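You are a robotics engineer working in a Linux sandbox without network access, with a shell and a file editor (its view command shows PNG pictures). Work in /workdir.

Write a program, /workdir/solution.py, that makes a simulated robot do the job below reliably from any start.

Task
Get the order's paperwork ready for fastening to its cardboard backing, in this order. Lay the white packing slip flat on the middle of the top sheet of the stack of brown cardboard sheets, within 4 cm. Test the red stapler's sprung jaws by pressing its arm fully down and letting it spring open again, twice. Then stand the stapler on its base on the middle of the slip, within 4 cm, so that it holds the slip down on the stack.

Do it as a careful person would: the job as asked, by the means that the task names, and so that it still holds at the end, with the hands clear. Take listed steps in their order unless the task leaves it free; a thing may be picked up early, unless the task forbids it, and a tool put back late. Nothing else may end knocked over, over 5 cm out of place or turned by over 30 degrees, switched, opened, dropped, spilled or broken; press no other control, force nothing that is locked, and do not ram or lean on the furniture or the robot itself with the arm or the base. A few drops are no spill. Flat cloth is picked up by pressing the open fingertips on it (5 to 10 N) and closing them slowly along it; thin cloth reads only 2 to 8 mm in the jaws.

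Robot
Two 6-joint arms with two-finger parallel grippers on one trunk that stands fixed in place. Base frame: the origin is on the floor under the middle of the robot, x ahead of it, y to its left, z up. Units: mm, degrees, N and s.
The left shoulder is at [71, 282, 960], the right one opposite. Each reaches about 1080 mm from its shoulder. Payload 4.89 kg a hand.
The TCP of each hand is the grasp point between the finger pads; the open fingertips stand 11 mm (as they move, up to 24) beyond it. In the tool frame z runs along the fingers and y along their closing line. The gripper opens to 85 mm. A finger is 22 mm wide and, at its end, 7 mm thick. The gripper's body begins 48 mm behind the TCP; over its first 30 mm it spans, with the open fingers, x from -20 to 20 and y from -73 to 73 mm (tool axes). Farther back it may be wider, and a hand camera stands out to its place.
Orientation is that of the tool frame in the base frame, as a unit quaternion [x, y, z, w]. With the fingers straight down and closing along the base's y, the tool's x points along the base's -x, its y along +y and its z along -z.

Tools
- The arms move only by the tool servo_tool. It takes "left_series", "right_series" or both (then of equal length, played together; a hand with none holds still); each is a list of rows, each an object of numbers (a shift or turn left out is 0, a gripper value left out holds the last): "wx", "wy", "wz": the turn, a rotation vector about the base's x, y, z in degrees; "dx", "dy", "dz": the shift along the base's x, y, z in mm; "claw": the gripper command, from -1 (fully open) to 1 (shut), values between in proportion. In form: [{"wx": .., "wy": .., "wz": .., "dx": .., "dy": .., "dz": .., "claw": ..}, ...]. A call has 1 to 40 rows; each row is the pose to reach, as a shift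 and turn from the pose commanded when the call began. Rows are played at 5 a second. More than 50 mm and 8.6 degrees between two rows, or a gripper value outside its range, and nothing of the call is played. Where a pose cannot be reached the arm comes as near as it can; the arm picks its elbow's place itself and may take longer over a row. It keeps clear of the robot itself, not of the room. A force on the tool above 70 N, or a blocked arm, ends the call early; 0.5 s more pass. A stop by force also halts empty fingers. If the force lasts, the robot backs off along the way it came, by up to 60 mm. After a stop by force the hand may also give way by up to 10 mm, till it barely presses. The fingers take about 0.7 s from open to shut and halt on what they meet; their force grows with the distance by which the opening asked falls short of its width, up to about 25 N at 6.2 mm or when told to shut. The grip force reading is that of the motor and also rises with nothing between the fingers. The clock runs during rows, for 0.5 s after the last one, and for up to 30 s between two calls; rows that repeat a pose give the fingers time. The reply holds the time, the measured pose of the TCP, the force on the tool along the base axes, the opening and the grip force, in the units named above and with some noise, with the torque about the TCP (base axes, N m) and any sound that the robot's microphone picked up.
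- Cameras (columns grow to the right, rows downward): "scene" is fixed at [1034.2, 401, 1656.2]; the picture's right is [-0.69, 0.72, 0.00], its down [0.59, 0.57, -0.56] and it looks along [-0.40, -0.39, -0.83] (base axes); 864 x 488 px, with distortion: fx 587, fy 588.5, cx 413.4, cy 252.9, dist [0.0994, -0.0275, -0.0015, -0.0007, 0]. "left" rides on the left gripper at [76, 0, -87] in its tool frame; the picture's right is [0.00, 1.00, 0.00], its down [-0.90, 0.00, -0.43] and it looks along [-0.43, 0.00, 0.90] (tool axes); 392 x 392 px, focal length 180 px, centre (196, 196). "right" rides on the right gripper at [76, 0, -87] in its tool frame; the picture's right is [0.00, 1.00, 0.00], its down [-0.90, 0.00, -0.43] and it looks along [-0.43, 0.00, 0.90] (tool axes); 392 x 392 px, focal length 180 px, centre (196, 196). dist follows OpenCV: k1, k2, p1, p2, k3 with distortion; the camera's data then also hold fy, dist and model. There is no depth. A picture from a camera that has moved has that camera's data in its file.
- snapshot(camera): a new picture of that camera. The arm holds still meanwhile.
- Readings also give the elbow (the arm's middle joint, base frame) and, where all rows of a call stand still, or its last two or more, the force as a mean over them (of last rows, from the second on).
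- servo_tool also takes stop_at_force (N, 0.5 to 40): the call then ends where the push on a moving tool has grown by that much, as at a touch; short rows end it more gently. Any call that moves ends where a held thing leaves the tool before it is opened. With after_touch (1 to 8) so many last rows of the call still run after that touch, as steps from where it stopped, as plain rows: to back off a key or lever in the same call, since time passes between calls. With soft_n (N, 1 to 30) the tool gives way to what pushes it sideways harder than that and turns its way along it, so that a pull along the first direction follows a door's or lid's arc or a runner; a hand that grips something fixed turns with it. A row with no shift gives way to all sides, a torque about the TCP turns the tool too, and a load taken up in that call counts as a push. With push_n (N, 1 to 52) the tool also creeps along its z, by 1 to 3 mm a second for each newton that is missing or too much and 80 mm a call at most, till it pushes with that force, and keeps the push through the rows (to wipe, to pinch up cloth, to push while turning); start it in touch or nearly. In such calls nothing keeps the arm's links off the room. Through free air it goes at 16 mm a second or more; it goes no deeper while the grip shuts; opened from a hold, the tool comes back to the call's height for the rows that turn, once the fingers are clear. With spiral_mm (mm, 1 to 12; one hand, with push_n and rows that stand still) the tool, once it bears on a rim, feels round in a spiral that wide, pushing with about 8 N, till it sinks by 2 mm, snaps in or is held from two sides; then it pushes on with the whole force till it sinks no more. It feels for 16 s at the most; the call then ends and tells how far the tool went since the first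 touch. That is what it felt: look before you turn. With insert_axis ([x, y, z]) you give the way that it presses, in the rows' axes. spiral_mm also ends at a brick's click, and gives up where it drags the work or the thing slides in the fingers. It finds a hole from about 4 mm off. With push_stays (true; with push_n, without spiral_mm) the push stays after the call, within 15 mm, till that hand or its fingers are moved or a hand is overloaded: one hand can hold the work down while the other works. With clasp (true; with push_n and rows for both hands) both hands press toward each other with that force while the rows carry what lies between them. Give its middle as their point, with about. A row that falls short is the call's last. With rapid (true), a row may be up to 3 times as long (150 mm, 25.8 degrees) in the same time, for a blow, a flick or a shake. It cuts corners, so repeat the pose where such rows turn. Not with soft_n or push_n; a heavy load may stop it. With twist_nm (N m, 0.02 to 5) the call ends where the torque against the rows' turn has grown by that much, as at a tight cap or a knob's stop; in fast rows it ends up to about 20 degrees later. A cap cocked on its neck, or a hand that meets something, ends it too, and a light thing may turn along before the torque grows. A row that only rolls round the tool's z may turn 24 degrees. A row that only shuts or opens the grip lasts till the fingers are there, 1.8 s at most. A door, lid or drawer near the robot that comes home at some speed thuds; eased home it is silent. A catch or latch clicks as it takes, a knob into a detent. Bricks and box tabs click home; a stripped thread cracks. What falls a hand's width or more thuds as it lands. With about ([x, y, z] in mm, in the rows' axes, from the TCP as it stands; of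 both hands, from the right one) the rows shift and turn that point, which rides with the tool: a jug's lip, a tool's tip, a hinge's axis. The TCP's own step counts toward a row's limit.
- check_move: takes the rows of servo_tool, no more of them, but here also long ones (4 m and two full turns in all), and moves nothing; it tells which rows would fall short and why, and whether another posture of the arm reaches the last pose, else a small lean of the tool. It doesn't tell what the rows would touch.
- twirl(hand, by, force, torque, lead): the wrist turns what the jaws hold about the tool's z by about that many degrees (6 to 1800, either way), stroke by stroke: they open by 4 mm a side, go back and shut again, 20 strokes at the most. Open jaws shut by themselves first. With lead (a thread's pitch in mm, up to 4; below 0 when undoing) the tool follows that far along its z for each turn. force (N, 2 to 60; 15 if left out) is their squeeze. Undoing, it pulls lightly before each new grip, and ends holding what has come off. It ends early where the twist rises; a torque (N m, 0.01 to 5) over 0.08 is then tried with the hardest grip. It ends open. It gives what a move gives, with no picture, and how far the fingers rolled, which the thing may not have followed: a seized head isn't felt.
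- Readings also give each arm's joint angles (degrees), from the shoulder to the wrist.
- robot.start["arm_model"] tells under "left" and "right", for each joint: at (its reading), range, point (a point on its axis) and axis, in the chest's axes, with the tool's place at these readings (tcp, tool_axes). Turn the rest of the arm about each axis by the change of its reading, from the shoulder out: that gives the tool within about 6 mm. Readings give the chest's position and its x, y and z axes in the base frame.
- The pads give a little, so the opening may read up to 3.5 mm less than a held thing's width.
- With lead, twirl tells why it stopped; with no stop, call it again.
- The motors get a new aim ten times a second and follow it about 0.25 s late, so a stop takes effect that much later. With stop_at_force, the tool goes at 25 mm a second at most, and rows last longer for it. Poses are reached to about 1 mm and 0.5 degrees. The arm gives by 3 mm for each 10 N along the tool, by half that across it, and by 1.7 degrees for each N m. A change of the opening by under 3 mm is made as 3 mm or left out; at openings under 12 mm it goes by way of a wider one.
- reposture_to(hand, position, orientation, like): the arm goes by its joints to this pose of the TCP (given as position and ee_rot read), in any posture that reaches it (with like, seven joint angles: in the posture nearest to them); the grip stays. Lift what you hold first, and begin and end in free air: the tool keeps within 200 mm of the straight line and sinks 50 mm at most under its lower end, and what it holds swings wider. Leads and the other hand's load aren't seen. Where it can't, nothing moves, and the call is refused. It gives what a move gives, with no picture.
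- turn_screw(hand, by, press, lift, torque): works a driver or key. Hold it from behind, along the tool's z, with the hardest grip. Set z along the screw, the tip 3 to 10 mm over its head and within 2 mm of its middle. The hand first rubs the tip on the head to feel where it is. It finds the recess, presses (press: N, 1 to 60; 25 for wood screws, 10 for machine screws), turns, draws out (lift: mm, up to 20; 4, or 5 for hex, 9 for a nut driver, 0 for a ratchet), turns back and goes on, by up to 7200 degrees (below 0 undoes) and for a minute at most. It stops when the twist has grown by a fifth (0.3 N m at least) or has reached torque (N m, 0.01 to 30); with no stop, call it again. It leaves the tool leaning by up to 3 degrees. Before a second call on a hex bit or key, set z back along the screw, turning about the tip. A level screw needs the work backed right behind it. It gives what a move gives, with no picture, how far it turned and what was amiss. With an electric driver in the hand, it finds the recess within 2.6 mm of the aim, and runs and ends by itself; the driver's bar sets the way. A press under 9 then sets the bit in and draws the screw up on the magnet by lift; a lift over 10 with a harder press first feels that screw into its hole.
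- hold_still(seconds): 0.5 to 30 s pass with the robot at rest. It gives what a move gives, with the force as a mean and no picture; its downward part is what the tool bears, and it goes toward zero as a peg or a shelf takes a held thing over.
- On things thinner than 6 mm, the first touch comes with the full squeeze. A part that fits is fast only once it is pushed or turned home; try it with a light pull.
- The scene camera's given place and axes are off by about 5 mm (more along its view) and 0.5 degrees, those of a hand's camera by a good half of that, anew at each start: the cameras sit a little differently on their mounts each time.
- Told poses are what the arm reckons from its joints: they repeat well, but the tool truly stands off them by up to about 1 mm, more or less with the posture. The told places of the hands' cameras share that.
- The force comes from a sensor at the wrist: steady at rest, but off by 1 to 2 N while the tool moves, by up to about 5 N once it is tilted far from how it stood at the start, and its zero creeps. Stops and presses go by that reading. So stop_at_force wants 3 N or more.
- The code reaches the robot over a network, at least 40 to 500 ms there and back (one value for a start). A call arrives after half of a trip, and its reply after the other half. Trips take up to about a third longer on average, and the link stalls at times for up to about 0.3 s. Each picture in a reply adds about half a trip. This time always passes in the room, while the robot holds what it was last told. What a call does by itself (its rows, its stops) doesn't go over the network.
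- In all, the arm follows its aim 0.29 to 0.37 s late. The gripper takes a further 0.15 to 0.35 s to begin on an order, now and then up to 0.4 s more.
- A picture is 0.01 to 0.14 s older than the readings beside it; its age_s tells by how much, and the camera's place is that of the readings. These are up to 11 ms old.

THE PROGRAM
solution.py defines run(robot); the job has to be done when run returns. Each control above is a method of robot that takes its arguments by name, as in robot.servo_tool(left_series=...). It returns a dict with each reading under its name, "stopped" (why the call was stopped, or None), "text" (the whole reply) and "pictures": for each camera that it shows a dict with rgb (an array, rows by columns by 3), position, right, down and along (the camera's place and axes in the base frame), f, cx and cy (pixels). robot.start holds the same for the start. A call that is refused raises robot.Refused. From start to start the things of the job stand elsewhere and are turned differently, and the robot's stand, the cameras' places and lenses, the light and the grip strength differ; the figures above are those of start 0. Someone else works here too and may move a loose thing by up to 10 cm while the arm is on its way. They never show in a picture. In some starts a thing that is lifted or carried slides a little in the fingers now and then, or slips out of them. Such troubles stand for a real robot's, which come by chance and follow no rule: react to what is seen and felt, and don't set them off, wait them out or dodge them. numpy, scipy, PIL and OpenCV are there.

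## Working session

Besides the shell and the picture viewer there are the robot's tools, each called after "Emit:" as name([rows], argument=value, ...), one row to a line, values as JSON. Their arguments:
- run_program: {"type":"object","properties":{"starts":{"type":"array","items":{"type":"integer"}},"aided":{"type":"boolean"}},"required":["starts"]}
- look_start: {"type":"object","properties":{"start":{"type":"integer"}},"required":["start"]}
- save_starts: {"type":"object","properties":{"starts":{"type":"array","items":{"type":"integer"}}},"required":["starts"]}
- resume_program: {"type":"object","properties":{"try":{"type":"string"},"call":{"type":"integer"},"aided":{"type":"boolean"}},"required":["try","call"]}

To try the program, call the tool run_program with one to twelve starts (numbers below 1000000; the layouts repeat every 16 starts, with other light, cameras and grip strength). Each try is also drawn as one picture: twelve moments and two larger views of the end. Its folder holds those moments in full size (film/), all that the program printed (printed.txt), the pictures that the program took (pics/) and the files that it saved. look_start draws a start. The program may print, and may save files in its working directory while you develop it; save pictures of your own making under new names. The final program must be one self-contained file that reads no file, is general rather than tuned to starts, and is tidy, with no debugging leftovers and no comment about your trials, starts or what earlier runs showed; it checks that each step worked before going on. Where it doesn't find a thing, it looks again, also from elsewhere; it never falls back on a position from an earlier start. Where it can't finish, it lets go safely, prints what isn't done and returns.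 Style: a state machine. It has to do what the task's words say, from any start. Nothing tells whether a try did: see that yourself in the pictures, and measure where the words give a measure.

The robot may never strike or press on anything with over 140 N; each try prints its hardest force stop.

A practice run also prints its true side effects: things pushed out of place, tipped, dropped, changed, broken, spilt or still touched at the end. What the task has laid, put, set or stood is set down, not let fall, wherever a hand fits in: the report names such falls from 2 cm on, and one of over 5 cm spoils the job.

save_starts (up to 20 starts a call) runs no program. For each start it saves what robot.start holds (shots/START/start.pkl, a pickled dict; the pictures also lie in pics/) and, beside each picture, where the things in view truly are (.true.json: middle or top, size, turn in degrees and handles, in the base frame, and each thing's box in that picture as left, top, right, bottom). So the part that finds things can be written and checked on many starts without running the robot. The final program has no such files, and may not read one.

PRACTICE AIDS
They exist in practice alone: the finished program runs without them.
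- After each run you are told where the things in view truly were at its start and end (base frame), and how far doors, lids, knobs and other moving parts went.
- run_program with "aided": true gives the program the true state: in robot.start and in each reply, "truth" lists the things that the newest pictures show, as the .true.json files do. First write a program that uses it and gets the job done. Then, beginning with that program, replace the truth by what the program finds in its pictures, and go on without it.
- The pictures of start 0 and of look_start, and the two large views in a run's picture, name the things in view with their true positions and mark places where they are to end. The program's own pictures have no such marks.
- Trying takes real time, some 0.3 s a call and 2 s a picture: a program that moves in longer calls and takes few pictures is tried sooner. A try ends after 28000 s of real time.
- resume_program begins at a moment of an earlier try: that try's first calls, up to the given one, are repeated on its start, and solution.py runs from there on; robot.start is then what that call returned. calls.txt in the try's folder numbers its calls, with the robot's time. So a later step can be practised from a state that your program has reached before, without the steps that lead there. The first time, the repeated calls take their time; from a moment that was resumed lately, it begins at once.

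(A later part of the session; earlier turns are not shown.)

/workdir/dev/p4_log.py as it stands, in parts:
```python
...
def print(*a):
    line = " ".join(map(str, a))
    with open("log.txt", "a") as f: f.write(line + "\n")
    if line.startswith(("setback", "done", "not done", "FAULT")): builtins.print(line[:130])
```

```bash
cd /workdir; sed -n 268,430p dev/p3_job.py
```

```text
        print("   # last", np.round(self.offsets()))
        if max(self.offsets()) > ALLOWED:
            raise Setback("something has moved")
        print("done: the slip lies on the stack, and the tested stapler stands on it")
        return None

    # ------------------------------------------------------------ states: the slip

    def slip_poses(self, hand, slip, tilt, target):
        """The hand's poses for taking a slip by the end that lies behind it, and for laying it on target."""
        ahead = heading(slip.yaw)
        side = 1 if hand.name == "left" else -1

        def pose(centre, way, height, angle):
            along = turn(np.cross(UP, ahead), angle) @ ahead
            return Pose(centre + (way - SLIP_SIZE[0] / 2) * ahead + height * UP, tool_axes(along, side * UP))

        target = target - 6 * ahead     # the slip creeps outward in the fingers as it is lifted
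        way, height = SLIP_SIZE[0] * (1 - np.cos(np.radians(tilt))), SLIP_SIZE[0] * np.sin(np.radians(tilt))
        steep = max(tilt, 42)
        return {"over": pose(slip.centre, -24, 110, tilt),
                "before": pose(slip.centre, -24, 7, tilt),
                "grip": pose(slip.centre, 3, 7, tilt),
                "lifted": pose(slip.centre, way + 6, height + STACK_HEIGHT + CARRY_HEIGHT, tilt),
                "hover": pose(target, way + 3, height + CARRY_HEIGHT, tilt),
                "resting": pose(target, way + 3, height - 1, tilt),
                "lower": pose(target, 10, 44, (tilt + steep) / 2),
                "low": pose(target, 5, 35, steep),
                "out": pose(target, -34, 31, steep),
                "away": pose(target, -40, 110, steep)}

    def on_edge(self, point):
        """The slip as it stands out over the table's edge, next to point."""
        inward = self.edge.inward
        shift = SLIP_SIZE[0] / 2 - OVERHANG - (point - self.edge.point) @ inward
        return Thing(at_height(point + shift * inward, self.table), yaw_of(inward))

    def plan_slip(self):
        """Chooses a place on the table's edge where a hand can take the slip by its faces."""
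        foot, inward = self.on_edge(self.slip.centre), self.edge.inward
        along = np.cross(UP, inward)
        things = [foot.centre, *corners(self.stack, STACK_SIZE)] + ([self.stapler.centre] if self.stapler else [])
        spread = (np.array(things) - foot.centre) @ along       # the table goes on at least that far
        ways = [way for way in range(-520, 521, 40) if spread.min() <= way <= spread.max()]
        options = sorted(itertools.product(SLIP_TILTS, ways), key=lambda option: 30 * option[0] + abs(option[1]))
        for hand in sorted(self.hands, key=lambda h: gap(h.arm.points[0], (foot.centre + self.stack.centre) / 2)):
            self.park(self.other(hand))
            for tilt, way in options:
                place = Thing(foot.centre + along * way, foot.yaw)
                over, before, *further = self.slip_poses(hand, place, tilt, self.stack.centre).values()
                spare = shifted(before, -12 * inward - 12 * np.sign(along @ place.centre) * along - 4 * UP)
                if self.route(hand, [Pose(place.centre + 150 * UP, upright(place.yaw)), over, spare, before, *further]):
                    self.plan = SlipPlan(hand, place, tilt)
                    print("   # plan", hand.name, tilt, way, place.centre.round(), round(yaw_of(inward), 1))
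                    return self.slide_slip
        raise Setback("no hand can take the slip at the table's edge")

    def drag(self, hand, point, axes, opening, goal, force):
        """One stroke toward goal, with the fingertips pressed on the slip at point."""
        start = touching(point, axes, opening)
        self.travel(hand, [shifted(start, 24 * UP)], opening)
        height = hand.touch_down(start.position[2], 16)
        if not self.slip_has_moved(hand):
            if not self.table_felt and not self.slip_meets_stack():
                self.set_table(self.table + height - start.position[2])
                self.table_felt = True
            hand.play([hand.pose], settle=3, push_n=force, insert_axis=[0, 0, -1])
            end = carried(hand.pose, self.slip, Thing(at_height(goal.centre, self.slip.centre[2]), goal.yaw))
            hand.play([end], step=6, turn_step=2.5, push_n=force, insert_axis=[0, 0, -1])
            self.slip = Thing(self.resting(goal.centre), goal.yaw)
        hand.go(shifted(hand.pose, 12 * UP))

    def look_at_slip(self, hand, axes):
        """Lifts the hand to where it sees the whole slip; returns the picture, if that shows it."""
        for height in (110, 220):
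            self.travel(hand, [Pose(self.slip.centre - axes @ [45, 0, height], axes)])
            view = hand.view()
            if self.spot_slip(view, anywhere=False):
                return view
        return None

    def next_stroke(self, place):
        """Where to slide the slip next: toward place, but out to the edge first if something is in the way."""
        way, spin = at_height(place.centre - self.slip.centre, 0), wrap(place.yaw - self.slip.yaw)
        way *= min(1.1, 130 / np.linalg.norm(way))      # the slip lags a little behind the fingers
        swept = [Thing(self.slip.centre + share * way, self.slip.yaw + share * spin) for share in np.linspace(0, 1, 9)]
        others = [(self.stack, STACK_SIZE), (self.stapler, STAPLER_SIZE)]
        if all(clearance(slip, SLIP_SIZE, thing, size) > 8 for slip in swept for thing, size in others if thing):
            return swept[-1]
        outward = max((place.centre - self.slip.centre) @ self.edge.inward, -90)
        return Thing(self.slip.centre + outward * self.edge.inward, self.slip.yaw)

    def slide_slip(self):
        """Slides the slip till its end stands out over the table's edge."""
        hand, place, _ = self.plan
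        for _ in range(12):
            view = self.look_at_slip(hand, upright(place.yaw))
            if view is None or self.slip_meets_stack():
                raise Setback("the slip is not where it should be")
            self.edge = find_edge(view, self.slip, self.stack, self.edge) or self.edge
            place = self.on_edge(place.centre)
            self.slip = Thing(self.slip.centre, place.yaw + wrap(self.slip.yaw - place.yaw, 180))
            miss = (place.centre - self.slip.centre) @ turn(UP, place.yaw)
            print("   # slide", self.slip.centre.round(1), round(self.slip.yaw, 1), miss.round(1), round(place.yaw, 1))
            if abs(miss[0]) < 7 and abs(miss[1]) < 14 and abs(place.yaw - self.slip.yaw) < 7:
                return self.take_slip
            self.drag(hand, self.slip.centre + 20 * self.edge.inward, upright(self.slip.yaw), DRAG_OPENING,
                      self.next_stroke(place), 4.5)
        raise Setback("the slip does not follow the fingertips")

    def take_slip(self):
        hand, _, tilt = self.plan
        poses = self.slip_poses(hand, self.slip, tilt, self.stack.centre)
        clear = Pose(self.slip.centre + 150 * UP, hand.pose.axes)
        if not hand.can_go([clear, *poses.values()]):
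            self.setbacks += 1
            return self.plan_slip
        hand.go(clear, poses["over"], opening=50)
        hand.go(poses["before"], step=20)
        if self.slip_has_moved(hand) or hand.feel(poses["grip"], 6, step=5):
            hand.go(poses["before"], poses["over"], step=20)
            raise Setback("the fingers did not get round the slip's end")
        hand.grip(0)
        print("   # wedge", hand.opening, hand.reading("ft_force"))
        if not 3 < hand.opening < 25:       # the flat slip keeps the slanted fingers apart
            hand.grip(50)
            hand.go(poses["before"], poses["over"], step=15)
            raise Setback("the slip is not between the fingers")
        self.put_back = self.put_slip_back
        hand.go(poses["lifted"], step=12)
        print("   # lifted", hand.opening, hand.reading("finger_force"))
        return self.lay_slip

    def holds_slip(self):
        return self.plan.hand.opening > 0.1

    def lay_slip(self):
        hand, _, tilt = self.plan
        for _ in range(3):
            aim = self.stack
            if self.holds_slip():
                hand.go(self.slip_poses(hand, self.slip, tilt, aim.centre)["hover"], step=25)
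            if not self.holds_slip():
                raise Setback("the slip has slid out of the fingers")
            self.spot_stack(self.rig.view("scene"), anywhere=False)
            print("   # hover", hand.opening, self.stack.centre.round(1), (self.stack.centre - aim.centre).round(1))
            if gap(aim.centre, self.stack.centre) < 10:
                self.stack = aim
                break
        self.let_slip_down(self.stack.centre)
        return self.review

    def let_slip_down(self, target):
        """Rests the slip's far end, eases the grip, lets the near end down and draws the finger out."""
        hand, _, tilt = self.plan
        poses = self.slip_poses(hand, self.slip, tilt, target)
        hand.go(shifted(poses["resting"], 12 * UP), step=8)
        hand.go(poses["resting"], step=3)
        hand.grip(13)
        self.put_back, self.slip = None, Thing(target, self.slip.yaw)
        hand.go(poses["lower"], step=4, turn_step=2)
        hand.go(poses["low"], opening=20, step=3, turn_step=2)
        height = hand.touch_down(touching(target, hand.pose.axes, 20).position[2], 12)
```

```bash
cd /workdir; ls runs/023_start30 runs/023_start30/film; cat runs/023_start30/calls.txt | cut -c1-150 | sed -n 60,130p
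```

```text
runs/023_start30:
calls.txt
film
film.png
log.txt
pics
printed.txt
solution.py

runs/023_start30/film:
00_0s.png
01_14s.png
02_42s.png
03_63s.png
04_85s.png
05_110s.png
06_130s.png
07_166s.png
08_196s.png
09_243s.png
10_298s.png
11_337s.png
60 44.8 s snapshot
61 45.4 s check_move
62 46.8 s servo_tool
63 50.4 s servo_tool
64 50.7 s snapshot
65 52.5 s servo_tool
66 57.9 s servo_tool
67 59.0 s servo_tool
68 59.3 s check_move
69 60.9 s servo_tool
70 61.1 s snapshot
71 61.7 s check_move
72 63.2 s servo_tool
73 67.0 s servo_tool
74 67.2 s snapshot
75 69.1 s servo_tool
76 74.5 s servo_tool
77 75.6 s servo_tool
78 75.9 s check_move
79 77.4 s servo_tool
80 77.7 s snapshot
81 78.3 s check_move
82 79.6 s servo_tool
83 83.3 s servo_tool
84 83.5 s snapshot
85 85.4 s servo_tool
86 89.0 s servo_tool
87 90.1 s servo_tool
88 90.4 s check_move
89 91.9 s servo_tool
90 92.2 s snapshot
91 92.8 s check_move
92 94.1 s servo_tool
93 98.0 s servo_tool
94 98.2 s snapshot
95 100.2 s servo_tool
96 101.9 s servo_tool
97 103.0 s servo_tool
98 103.3 s check_move
99 104.8 s servo_tool
100 105.1 s snapshot
101 105.6 s check_move
102 110.2 s servo_tool
103 112.3 s servo_tool
104 112.6 s snapshot
105 114.8 s servo_tool
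106 117.2 s servo_tool
107 119.9 s servo_tool
108 122.3 s servo_tool
109 124.4 s servo_tool
110 124.7 s check_move
111 129.2 s servo_tool
112 129.5 s snapshot
113 129.9 s snapshot
114 130.5 s check_move
115 134.6 s servo_tool
116 138.5 s servo_tool
117 140.6 s servo_tool
118 140.9 s check_move
119 141.1 s check_move
120 146.5 s servo_tool
121 150.3 s servo_tool
122 150.5 s snapshot
123 152.4 s servo_tool
124 155.2 s servo_tool
125 156.3 s servo_tool
126 156.6 s check_move
127 158.2 s servo_tool
128 158.5 s snapshot
129 158.9 s check_move
130 163.2 s servo_tool
```

```bash
cd /workdir; cat dev/p2_motion.py
```

```text
# ---------------------------------------------------------------- moving

Pose = namedtuple("Pose", "position axes")


class Setback(Exception):
    """A step did not work out; the state machine looks afresh and tries again."""


def tool_axes(along, closing):
    closing = closing - along * (closing @ along)
    closing = closing / np.linalg.norm(closing)
    return np.stack([np.cross(closing, along), closing, along], 1)


def upright(yaw):
    """Fingers straight down, with the camera behind them as seen along yaw."""
    return tool_axes(-UP, heading(yaw + 90))


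def leaning(axes, toward, angle):
    """Axes with the fingertips swung toward a compass direction."""
    return turn(heading(toward - 90), angle) @ axes


def shifted(pose, shift):
    return Pose(pose.position + shift, pose.axes)


def backed(pose, way):
    return shifted(pose, -way * pose.axes[:, 2])


def carried(pose, thing, goal):
    """The hand's pose once the thing it has hold of has gone to goal."""
    spin = turn(UP, goal.yaw - thing.yaw)
    return Pose(goal.centre + spin @ (pose.position - thing.centre), spin @ pose.axes)


def turn_between(a, b):
    return np.degrees(Rotation.from_matrix(b @ a.T).as_rotvec())


def between(start, poses, step, turn_step):
    """Evenly spaced poses from start through poses."""
    result = []
    for pose in poses:
        shift, spin = pose.position - start.position, turn_between(start.axes, pose.axes)
        count = int(np.ceil(max(np.linalg.norm(shift) / step, np.linalg.norm(spin) / turn_step, 1)))
        result += [Pose(start.position + shift * share, turn(spin, share) @ start.axes)
                   for share in np.arange(1, count + 1) / count]
        start = pose
    return result


def touching(point, axes, opening=0.0):
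    """The pose in which the lowest part of the fingertips is at point."""
    side = np.clip(-axes[2, :2] / 0.15, -1, 1)
    return Pose(point - axes @ [11 * side[0], (opening / 2 + 7) * side[1], fingertip(opening)], axes)


class Arm:
    """Kinematics from the robot's own arm model, for choosing among tool poses."""

    def __init__(self, start, name):
        model = start["arm_model"][name]
        chest, origin = np.array(start["chest axes"]).T, np.array(start["chest position"])
        self.used = [i for i, axis in enumerate(model["axis"]) if any(axis)]
        self.zero = np.array(model["at"])[self.used]
        self.limits = np.array(model["range"])[self.used] + [4, -4]
        self.limits[2, 0] = 14      # never with the elbow quite stretched
        self.points = np.array(model["point"])[self.used] @ chest.T + origin
        self.axes = np.array(model["axis"])[self.used] @ chest.T
        self.axes /= np.linalg.norm(self.axes, axis=1)[:, None]
        self.tool = Pose(chest @ model["tcp"] + origin, chest @ np.array(model["tool_axes"]).T)

    def forward(self, angles):
        spin, shift, points, axes = np.eye(3), np.zeros(3), [], []
        turns = Rotation.from_rotvec(self.axes * np.radians(angles - self.zero)[:, None]).as_matrix()
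        for joint, point, axis in zip(turns, self.points, self.axes):
            points.append(spin @ point + shift)
            axes.append(spin @ axis)
            shift, spin = shift + spin @ (point - joint @ point), spin @ joint
        return Pose(spin @ self.tool.position + shift, spin @ self.tool.axes), np.array(points), np.array(axes)

    def solve(self, pose, angles, floor):
        """Joint angles near the given ones for a pose, with the wrist above floor; else None."""
        for _ in range(20):
            tool, points, axes = self.forward(angles)
            miss = np.append(pose.position - tool.position,
                             300 * np.radians(turn_between(tool.axes, pose.axes)))
            if np.linalg.norm(miss) < 1:
                return angles if points[2:5, 2].min() > floor else None
            jacobian = np.vstack([np.cross(axes, tool.position - points).T, 300 * axes.T])
            change = np.degrees(jacobian.T @ np.linalg.solve(jacobian @ jacobian.T + 25 * np.eye(6), miss))
            angles = np.clip(angles + change * min(1, 15 / np.abs(change).max()), *self.limits.T)
        return None

    def follows(self, angles, poses, floor):
        angles = np.asarray(angles, float)[self.used]
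        for pose in between(self.forward(angles)[0], poses, 80, 20):
            angles = self.solve(pose, angles, floor)
            if angles is None:
                return False
        return True


class Rig:
    """The robot with its newest readings."""

    def __init__(self, robot):
        self.robot, self.readings = robot, dict(robot.start)
        self.scene_shift = np.zeros(3)      # corrects the scene camera's given place

    def call(self, tool, **arguments):
        try:
            reply = getattr(self.robot, tool)(**arguments)
        except self.robot.Refused as refusal:
            raise Setback(f"{tool} was refused: {refusal}") from refusal
        self.readings.update(reply)
        return reply

    def view(self, camera):
        self.call("snapshot", camera=camera)
        view = View(self.readings, camera)
        if camera == "scene":
            view.position = view.position + self.scene_shift
        return view


class Hand:
    def __init__(self, rig, name):
        self.rig, self.name = rig, name
        self.arm = Arm(rig.robot.start, name)
        shoulder = self.arm.points[0]
        self.home = Pose(shoulder + [340, np.sign(shoulder[1]) * 100, 130], upright(0))
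        self.posture = np.array(rig.robot.start[name + "_joint angles"], float)     # the usual one
        self.floor = -np.inf        # the wrist's joints stay above this height

    def reading(self, name):
        return self.rig.readings[f"{self.name}_{name}"]

    @property
    def pose(self):
        return Pose(np.array(self.reading("position"), float),
                    Rotation.from_quat(self.reading("ee_rot")).as_matrix())

    @property
    def opening(self):
        return self.reading("opening")

    @property
    def upward_force(self):
        return self.reading("ft_force")[2]

    def bearing(self, point):
        return yaw_of(point - self.arm.points[0])

    def view(self):
        return self.rig.view(self.name)

    def series(self, base, poses, opening=None):
        rows = []
        for pose in poses:
            values = np.append(pose.position - base.position, turn_between(base.axes, pose.axes))
            rows.append(dict(zip(("dx", "dy", "dz", "wx", "wy", "wz"), map(float, values))))
            if opening is not None:
                rows[-1]["claw"] = 1 - 2 * float(opening) / 85
        return {self.name + "_series": rows}

    def reaches(self, poses):
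        """Whether the arm, from its usual posture, can run through poses."""
        return self.arm.follows(self.posture, poses, self.floor)

    def can_go(self, poses):
        """Whether the arm can run through poses, clear of the table and of the robot itself."""
        if not self.arm.follows(self.reading("joint angles"), poses, self.floor):
            return False
        rows = self.series(self.pose, between(self.pose, poses, 400, 50)[:40])
        try:
            return "fall short" not in self.rig.robot.check_move(**rows)["text"]
        except self.rig.robot.Refused:
            return False

    def route(self, poses, height):
        """A way over the things on the table and on through poses, or None."""
        here, there = self.pose, poses[0]
        if gap(here.position, there.position) < 130 and np.linalg.norm(turn_between(here.axes, there.axes)) < 45:
            ways = [[]]
        else:
            ways = []
        rise, descent = (Pose(at_height(p.position, max(p.position[2], height)), p.axes) for p in (here, there))
        middle = (rise.position + descent.position) / 2
        ways += [[rise, descent], [rise, Pose(middle, upright(self.bearing(middle))), descent],
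                 [rise, self.home, descent]]
        return next((way + [there] for way in ways if self.can_go(way + list(poses))), None)

    def play(self, poses, opening=None, step=40.0, turn_step=7.0, settle=0, **options):
        """Runs through poses; returns why the robot stopped early, or None."""
        base = self.pose
        rows = between(base, poses, step, turn_step) + [poses[-1]] * settle
        while rows:
            now, rows = rows[:40], rows[40:]
            stopped = self.rig.call("servo_tool", **self.series(base, now, opening), **options)["stopped"]
            if stopped:
                return stopped
            base = now[-1]
        return None

    def go(self, *poses, **options):
        """Runs through poses and makes sure that the hand got there."""
        stopped = self.play(poses, **options)
        if stopped or np.linalg.norm(self.pose.position - poses[-1].position) > 9:
            raise Setback(f"the {self.name} hand did not get where it should: {stopped or 'fell short'}")

    def is_home(self):
        wound_up = np.abs(self.reading("joint angles") - self.posture).max() > 150
        return np.linalg.norm(self.pose.position - self.home.position) < 20 and not wound_up

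    def unwind(self):
        """Goes home by the joints, for an arm that is too stretched or wound up for straight ways."""
        self.play([shifted(self.pose, 90 * (UP - heading(self.bearing(self.pose.position))))], opening=85)
        self.rig.call("reposture_to", hand=self.name, position=self.home.position.tolist(),
                      orientation=Rotation.from_matrix(self.home.axes).as_quat().tolist(), like=self.posture.tolist())

    def grip(self, opening):
        self.play([self.pose], opening=opening, settle=2)

    def weigh(self):
        """The upward force on the hand, as a mean at rest."""
        self.play([self.pose], settle=2)
        return self.upward_force

    def feel(self, pose, force=3.5, step=2.0):
        """Goes slowly toward pose; returns whether the hand met something on the way."""
        return self.play([pose], step=step, stop_at_force=force) is not None

    def touch_down(self, height, spread, force=3.0):
        """Lowers the TCP till it touches, which is expected within spread of height."""
        for _ in range(3):
            here = self.pose
            if not self.feel(Pose(at_height(here.position, height - spread), here.axes), force):
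                break
            if self.pose.position[2] < height + spread:
                return self.pose.position[2]
            if here.position[2] - self.pose.position[2] < 1.5:
                break
        raise Setback(f"the {self.name} hand felt no surface at the expected height")
```

View /workdir/runs/023_start30/film.png

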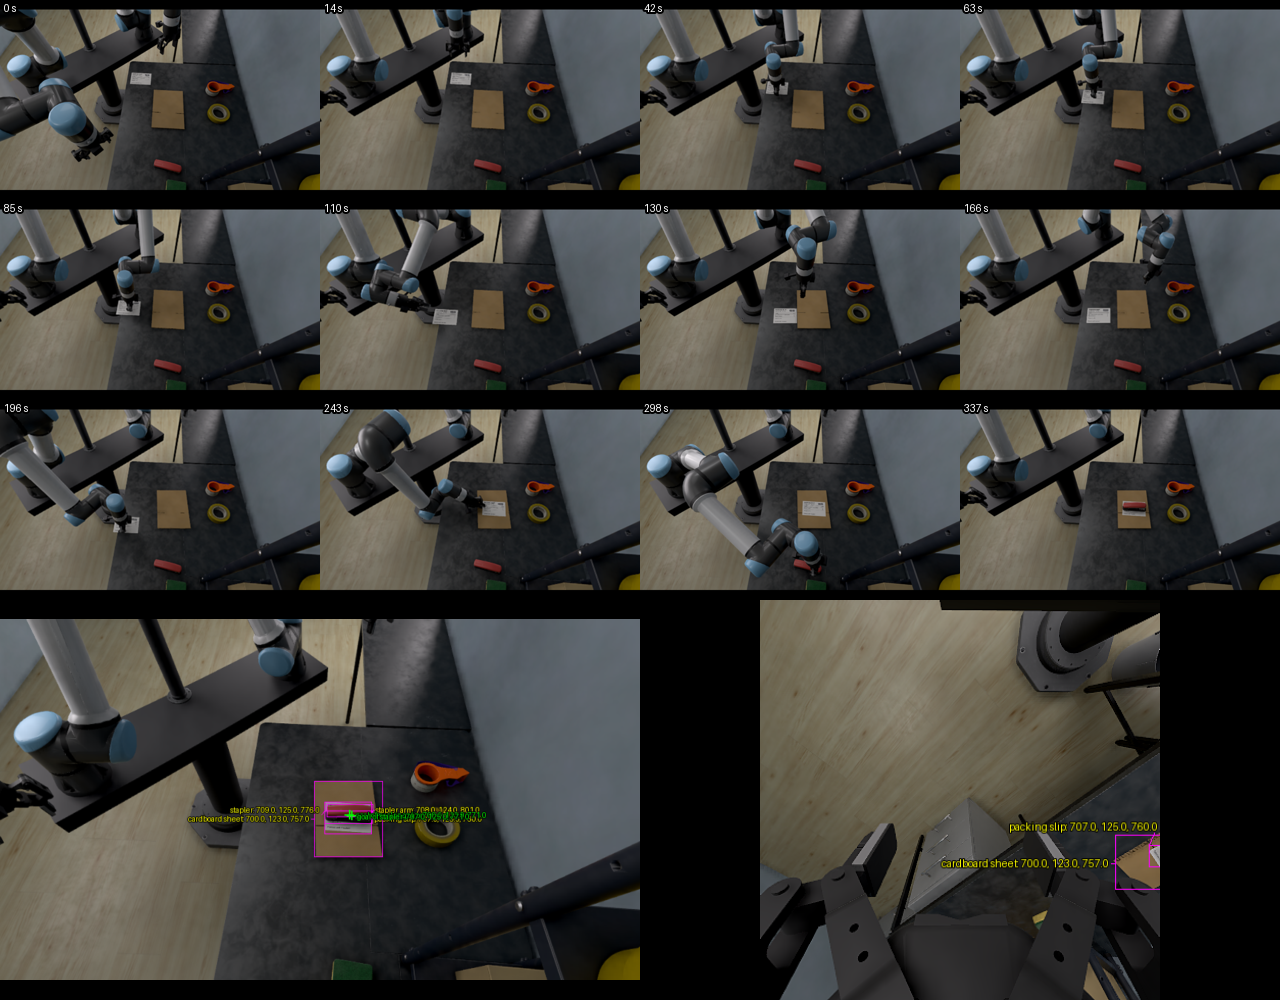

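```bash
cd /workdir; sed -n 428,462p dev/p3_job.py; ls runs/023_start30/pics | tr '\n' ' '; cat dev/mont.py
```

```text
        hand.go(poses["lower"], step=4, turn_step=2)
        hand.go(poses["low"], opening=20, step=3, turn_step=2)
        height = hand.touch_down(touching(target, hand.pose.axes, 20).position[2], 12)
        print("   # lay touch", round(height - touching(target, hand.pose.axes, 20).position[2], 1))
        hand.go(shifted(hand.pose, 2 * UP), Pose(at_height(poses["out"].position, height + 2), hand.pose.axes), step=3)
        hand.go(poses["away"], step=25)

    def put_slip_back(self):
        hand = self.plan.hand
        below = self.resting(hand.pose.position + 60 * heading(self.slip.yaw))
        if self.holds_slip():
            inside = (below - self.edge.point) @ self.edge.inward
            self.let_slip_down(below + max(SLIP_SIZE[0] / 2 + 15 - inside, 0) * self.edge.inward)
        else:
            self.slip = Thing(below, self.slip.yaw)

    def hold_stack(self, hand):
        """Pins the top sheet with a fingertip, in the corner on that hand's side."""
        side = np.sign(hand.home.position[1])
        grid = np.array(list(itertools.product(np.linspace(-1, 1, 9), repeat=2))) * (STACK_SIZE / 2 - 20)
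        spots = self.stack.centre + np.insert(grid, 2, 0, axis=1) @ turn(UP, self.stack.yaw).T
        apart = side * (spots - self.stack.centre)[:, 1]
        free = (outside(self.slip, SLIP_SIZE, spots) > 20) & (outside(self.stapler, STAPLER_SIZE, spots) > 55)
        if not (free & (apart > 95)).any():
            raise Setback("there is no room to hold the stack")
        spot = spots[np.where(free, apart, -np.inf).argmax()]
        aside = leaning(upright(0), -90 * side, 15)
        poses = [touching(spot, leaning(aside, 0, lean)) for lean in (0, 15)]
        self.travel(hand, [shifted(pose, 24 * UP) for pose in poses], opening=0)
        hand.touch_down(touching(spot, hand.pose.axes).position[2], 8)
        hand.play([hand.pose], settle=5, push_n=14, push_stays=True, insert_axis=[0, 0, -1])
        if hand.upward_force < 8:
            raise Setback("the stack is not held")

    def shift_slip(self):
000_left.json 000_left.png 000_right.json 000_right.png 000_scene.json 000_scene.png 001_scene.json 001_scene.png 002_scene.json 002_scene.png 008_left.json 008_left.png 011_left.json 011_left.png 054_left.json 054_left.png 059_left.json 059_left.png 066_left.json 066_left.png 071_left.json 071_left.png 079_left.json 079_left.png 084_left.json 084_left.png 092_left.json 092_left.png 097_left.json 097_left.png 105_left.json 105_left.png 110_left.json 110_left.png 117_left.json 117_left.png 122_left.json 122_left.png 132_left.json 132_left.png 133_scene.json 133_scene.png 144_right.json 144_right.png 151_right.json 151_right.png 158_left.json 158_left.png 159_scene.json 159_scene.png 160_scene.json 160_scene.png 173_right.json 173_right.png 177_right.json 177_right.png 184_right.json 184_right.png 188_right.json 188_right.png 195_right.json 195_right.png 200_right.json 200_right.png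 205_scene.json 205_scene.png 217_right.json 217_right.png 218_scene.json 218_scene.png 221_right.json 221_right.png 226_right.json 226_right.png 235_right.json 235_right.png 244_right.json 244_right.png 247_scene.json 247_scene.png 250_right.json 250_right.png 253_right.json 253_right.png 255_right.json 255_right.png 257_right.json 257_right.png 259_right.json 259_right.png 262_right.json 262_right.png 264_right.json 264_right.png 272_right.json 272_right.png 276_scene.json 276_scene.png import sys,cv2,numpy as np,glob,os
out=sys.argv[1]; H=int(sys.argv[2]); W=int(sys.argv[3]); fs=[f for a in sys.argv[4:] for f in sorted(glob.glob(a))]
rows=[[]];w=0
for f in fs:
    im=cv2.imread(f); im=cv2.resize(im,(int(im.shape[1]*H/im.shape[0]),H),interpolation=cv2.INTER_AREA if H<im.shape[0] else cv2.INTER_CUBIC)
    cv2.putText(im,f.split('/')[-3][:14]+'/'+os.path.basename(f)[:-4] if f.count('/')>1 else f,(3,12),0,.4,(0,255,255))
    if w+im.shape[1]>W: rows.append([]);w=0
    rows[-1].append(im);w+=im.shape[1]
rows=[np.hstack(r) for r in rows if r]; W=max(r.shape[1] for r in rows)
cv2.imwrite(out,np.vstack([np.pad(r,((0,0),(0,W-r.shape[1]),(0,0))) for r in rows]))
```

```bash
cd /workdir; python3 - <<'E'
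import cv2,numpy as np
fs=['002','133','159','160','205','218','276']
ims=[]
for f in fs:
    im=cv2.imread(f'runs/023_start30/pics/{f}_scene.png')
    h,w=im.shape[:2]
    c=im[180:400,330:580].copy()
    c=cv2.resize(c,None,fx=1.5,fy=1.5,interpolation=cv2.INTER_CUBIC)
    c=np.clip(c*1.5,0,255).astype(np.uint8)
    for x in range(0,c.shape[1],50): cv2.line(c,(x,0),(x,8),(0,255,255))
    cv2.putText(c,f,(5,25),0,.6,(0,255,255))
    ims.append(c)
ims.append(ims[0]*0)
cv2.imwrite('/tmp/m.png',np.vstack([np.hstack(ims[:4]),np.hstack(ims[4:])]))
E
sed -n 108,135p runs/023_start30/calls.txt | tr '\n' ';'
```

```text
108 122.3 s servo_tool;109 124.4 s servo_tool;110 124.7 s check_move;111 129.2 s servo_tool;112 129.5 s snapshot;113 129.9 s snapshot;114 130.5 s check_move;115 134.6 s servo_tool;116 138.5 s servo_tool;117 140.6 s servo_tool;118 140.9 s check_move;119 141.1 s check_move;120 146.5 s servo_tool;121 150.3 s servo_tool;122 150.5 s snapshot;123 152.4 s servo_tool;124 155.2 s servo_tool;125 156.3 s servo_tool;126 156.6 s check_move;127 158.2 s servo_tool;128 158.5 s snapshot;129 158.9 s check_move;130 163.2 s servo_tool;131 165.6 s servo_tool;132 165.8 s check_move;133 168.8 s servo_tool;134 169.0 s snapshot;135 169.8 s snapshot;
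```

View /tmp/m.png

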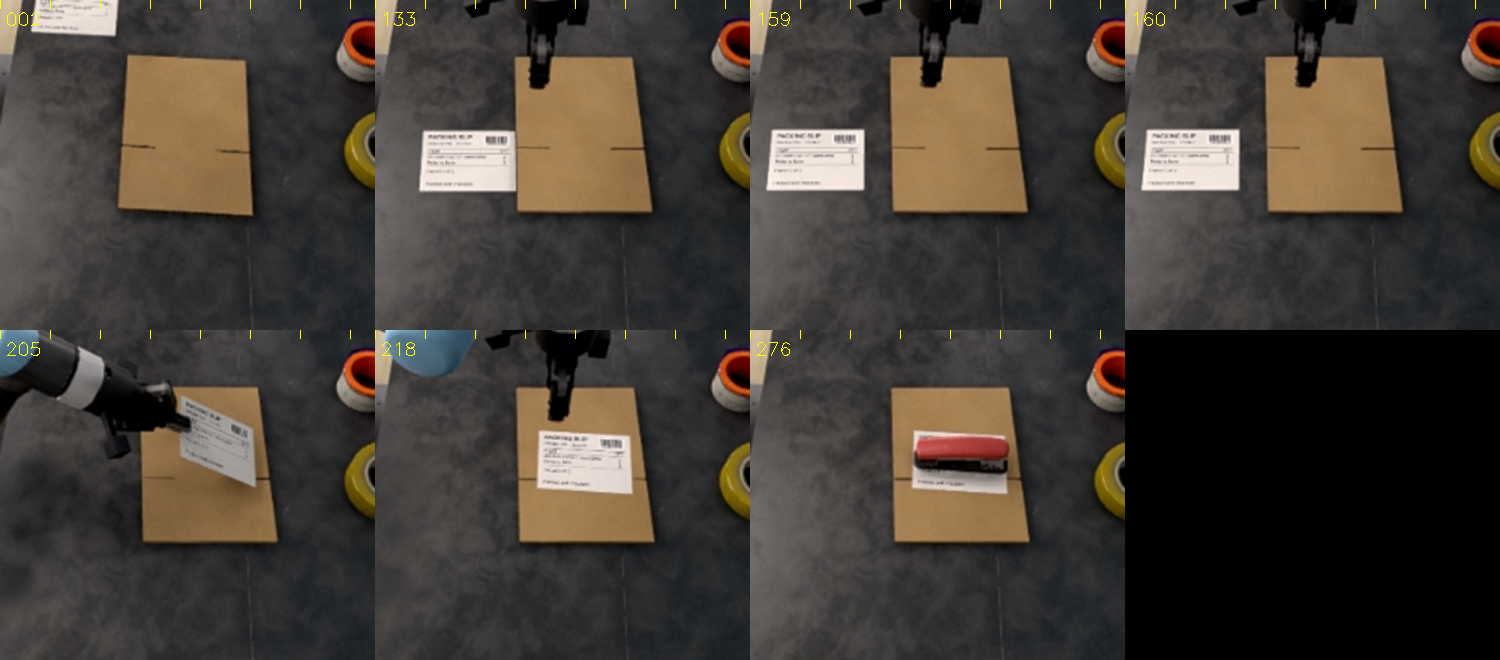

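```bash
cd /workdir; grep -n "SIZE\b.*=\|HEIGHT =" dev/p1_vision.py; cat dev/p4_log.py; cat dev/build.sh; python3 dev/mont.py /tmp/m.png 330 1500 'runs/023_start30/film/05*' 'runs/023_start30/film/06*' 'runs/023_start30/pics/122_left.png' 'runs/023_start30/pics/132_left.png'; grep -n "row 8" -r runs/023_start30/printed.txt | head -3; tail -5 runs/023_start30/printed.txt | cut -c1-600
```

```text
17:SLIP_SIZE = np.array([148.0, 105.0])
18:STACK_SIZE = np.array([280.0, 200.0])
19:STACK_HEIGHT = 10.0
20:STAPLER_SIZE = np.array([150.0, 38.0])
21:ARM_HEIGHT = 47.0       # of the middle of the stapler's arm


import builtins
def print(*a):
    line = " ".join(map(str, a))
    with open("log.txt", "a") as f: f.write(line + "\n")
    if line.startswith(("setback", "done", "not done", "FAULT")): builtins.print(line[:130])
cd /workdir; cat dev/p1_vision.py dev/p2_motion.py dev/p3_job.py > solution.py; python3 -m py_compile solution.py; rm -rf __pycache__
1:setback: the left hand did not get where it should: stopped in row 8 (left hand): the held thing left the tool; the commanded pose
setback: the left hand did not get where it should: stopped in row 8 (left hand): the held thing left the tool; the commanded pose
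done: the slip lies on the stack, and the tested stapler stands on it
```

```bash
cd /workdir; grep -l "left the tool\|slid out" runs/*/log.txt | while read f; do echo $f; grep -B2 "left the tool\|slid out" $f | cut -c1-160 | grep -v "^--" | tail -3; done | head -70
```

```text
runs/015_start0/log.txt
 141.2 s  carry_stapler
FAULT stapler dropped 0.0
setback: the stapler has slid out of the fingers
runs/015_start2/log.txt
 149.9 s  carry_stapler
FAULT stapler dropped 0.0
setback: the stapler has slid out of the fingers
runs/015_start3/log.txt
 197.5 s  carry_stapler
FAULT stapler dropped 0.0
setback: the stapler has slid out of the fingers
runs/015_start4/log.txt
 188.1 s  carry_stapler
FAULT stapler dropped 0.0
setback: the stapler has slid out of the fingers
runs/016_start6/log.txt
  84.0 s  lay_slip
FAULT slip dropped 0.0
setback: the slip has slid out of the fingers
runs/017_start0/log.txt
  51.3 s  lay_slip
FAULT slip dropped 0.0
setback: the slip has slid out of the fingers
runs/017_start12/log.txt
  51.7 s  lay_slip
FAULT slip dropped 0.0
setback: the slip has slid out of the fingers
runs/017_start13/log.txt
  75.9 s  lay_slip
FAULT slip dropped 0.0
setback: the slip has slid out of the fingers
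runs/017_start2/log.txt
 105.2 s  lay_slip
FAULT slip dropped 0.0
setback: the slip has slid out of the fingers
runs/017_start8/log.txt
  43.3 s  lay_slip
FAULT slip dropped 0.0
setback: the slip has slid out of the fingers
runs/017_start9/log.txt
  84.8 s  lay_slip
FAULT slip dropped 0.0
setback: the slip has slid out of the fingers
runs/018_start16/log.txt
 152.2 s  carry_stapler
   # carry 35.6 [-1.0, -0.6, -0.8] [  0.8  -1.9 -16.1]
setback: the left hand did not get where it should: stopped in row 4 (left hand): the held thing left the tool; the commanded pose is now the measured one
runs/018_start24/log.txt
 134.6 s  carry_stapler
   # carry 35.3 [0.2, -0.3, -2.7] [0.4 0.1 2.1]
setback: the right hand did not get where it should: stopped in row 3 (right hand): the held thing left the tool; the commanded pose is now the measured one
runs/023_start30/log.txt
   # lifted 0.4 18.7
 119.9 s  lay_slip
setback: the left hand did not get where it should: stopped in row 8 (left hand): the held thing left the tool; the commanded pose is now the measured one
runs/023_start31/log.txt
   # gripped 35.6 [1.2, 0.5, 0.6]
 245.2 s  carry_stapler
setback: the right hand did not get where it should: stopped in row 4 (right hand): the held thing left the tool; the commanded pose is now the measured one
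```

```bash
cd /workdir; cat > solution.py <<'E'
import numpy as np
def run(robot):
    print(robot.start['left_position'], robot.start['left_opening'])
    way = np.array([678.3-539, 100.5+146.1, 0]) - 9*np.array([.7,.71,0])
    step = way/12
    robot.snapshot(camera='scene')
    for i in range(5):
        rows=[dict(dx=step[0]*k, dy=step[1]*k) for k in (1,2)]
        r = robot.servo_tool(left_series=rows)
        print(i, r['time'], r['left_position'], r['left_opening'], r['left_ft_force'], r['stopped'])
        robot.snapshot(camera='scene'); robot.snapshot(camera='left')
        if r['stopped']: break
E
```

```text
(no output)
```

Emit:
resume_program(try="023_start30", call=107)

```text
start 30: the program ran to its end; ended at 131 s after 16 calls; force stops 0; side effects: slip is still touched; slip doesn't lie flat; picture: runs/024_start30/film.png
truly, at the start (base frame, mm): packing slip middle [368.0, 127.0, 750.0], turned 45.0 degrees; cardboard sheet middle [679.0, 99.0, 757.0], turned -45.0 degrees; stapler arm middle [931.0, -156.0, 791.0], turned to -0.0 degrees (shut 0.0, open 9.0); stapler middle [932.0, -156.0, 766.0], turned -147.0 degrees; cardboard sheet middle [679.0, 99.0, 752.0], turned -45.0 degrees; order carton back flap middle [1104.0, -248.0, 892.0], turned to 104.0 degrees (shut 0.0, open 125.0); sponge middle [1029.0, -194.0, 766.0]; spent tape roll middle [780.0, 425.0, 769.0], turned 22.0 degrees
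truly, at the end (base frame, mm): packing slip middle [672.0, 71.0, 813.0], turned 46.0 degrees; cardboard sheet middle [679.0, 99.0, 757.0], turned -45.0 degrees; stapler arm middle [931.0, -156.0, 791.0], turned to -0.0 degrees (shut 0.0, open 9.0); stapler middle [932.0, -156.0, 766.0], turned -147.0 degrees; cardboard sheet middle [679.0, 99.0, 752.0], turned -45.0 degrees; new tape roll middle [919.0, 303.0, 767.0], turned -37.0 degrees; spent tape roll middle [780.0, 425.0, 769.0], turned 22.0 degrees
truly, parts that move: stapler arm turns from 0 (shut) to 9 (open) degrees: -0 at the start, -0 to -0 on the way, -0 at the end; order carton back flap turns from 0 (shut) to 125 (open) degrees: 104 at the start, 104 to 104 on the way, 104 at the end; tape dispenser guard turns from 10 (shut) to 80 (open) degrees: 0 at the start, 0 to 0 on the way, 0 at the end
[503.1, -181.5, 855.4] 0.4
0 121.7 [525.3, -142.0, 855.6] 0.4 [3.0, -1.0, 0.9] None
1 123.8 [547.5, -101.9, 855.9] 0.4 [2.2, -1.6, 1.0] None
2 125.9 [569.3, -62.1, 855.4] 0.4 [3.3, -0.7, 1.2] None
3 128.1 [592.1, -22.3, 855.7] 0.4 [2.4, -0.9, 0.0] None
4 130.2 [613.7, 18.2, 856.1] 0.4 [3.0, -1.0, 1.2] None
```

```bash
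cd /workdir; cat > solution.py <<'E'
def run(robot):
    print(robot.start['left_position'], robot.start['left_opening'], robot.start['left_ft_force'], robot.start['text'][:300])
    robot.snapshot(camera='scene'); robot.snapshot(camera='left')
E
```

```text
(no output)
```

Emit:
resume_program(try="023_start30", call=108)

```text
start 30: the program ran to its end; ended at 124 s after 2 calls; force stops 0; side effects: slip is still touched; slip doesn't lie flat; picture: runs/025_start30/film.png
truly, at the start (base frame, mm): packing slip middle [368.0, 127.0, 750.0], turned 45.0 degrees; cardboard sheet middle [679.0, 99.0, 757.0], turned -45.0 degrees; stapler arm middle [931.0, -156.0, 791.0], turned to -0.0 degrees (shut 0.0, open 9.0); stapler middle [932.0, -156.0, 766.0], turned -147.0 degrees; cardboard sheet middle [679.0, 99.0, 752.0], turned -45.0 degrees; order carton back flap middle [1104.0, -248.0, 892.0], turned to 104.0 degrees (shut 0.0, open 125.0); sponge middle [1029.0, -194.0, 766.0]; spent tape roll middle [780.0, 425.0, 769.0], turned 22.0 degrees
truly, at the end (base frame, mm): packing slip middle [684.0, 106.0, 820.0], turned 45.0 degrees; cardboard sheet middle [679.0, 99.0, 757.0], turned -45.0 degrees; stapler arm middle [931.0, -156.0, 791.0], turned to -0.0 degrees (shut 0.0, open 9.0); stapler middle [932.0, -156.0, 766.0], turned -147.0 degrees; cardboard sheet middle [679.0, 99.0, 752.0], turned -45.0 degrees; new tape roll middle [919.0, 303.0, 767.0], turned -37.0 degrees; spent tape roll middle [780.0, 425.0, 769.0], turned 22.0 degrees; tape dispenser middle [811.0, 458.0, 775.0], turned -45.0 degrees
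truly, parts that move: stapler arm turns from 0 (shut) to 9 (open) degrees: -0 at the start, -0 to -0 on the way, -0 at the end; order carton back flap turns from 0 (shut) to 125 (open) degrees: 104 at the start, 104 to 104 on the way, 104 at the end
[635.8, 57.3, 857.3] 0.4 [2.5, -0.3, 1.5] time: 123.1
left_position: [635.8, 57.3, 857.3]
left_ee_rot: [0.328, 0.794, 0.472, 0.196]
left_ft_force: [2.5, -0.3, 1.5]
left_moment: [-0.07, 0.22, 0.26]
left_opening: 0.4
left_finger_force: 18.8
left_joint angles: [38.8, 46.0, 0.0, 94.5, 151.8, 150.9, -12.8]
left_elbow: [294.2, 223.0, 1254.9]
righ
```

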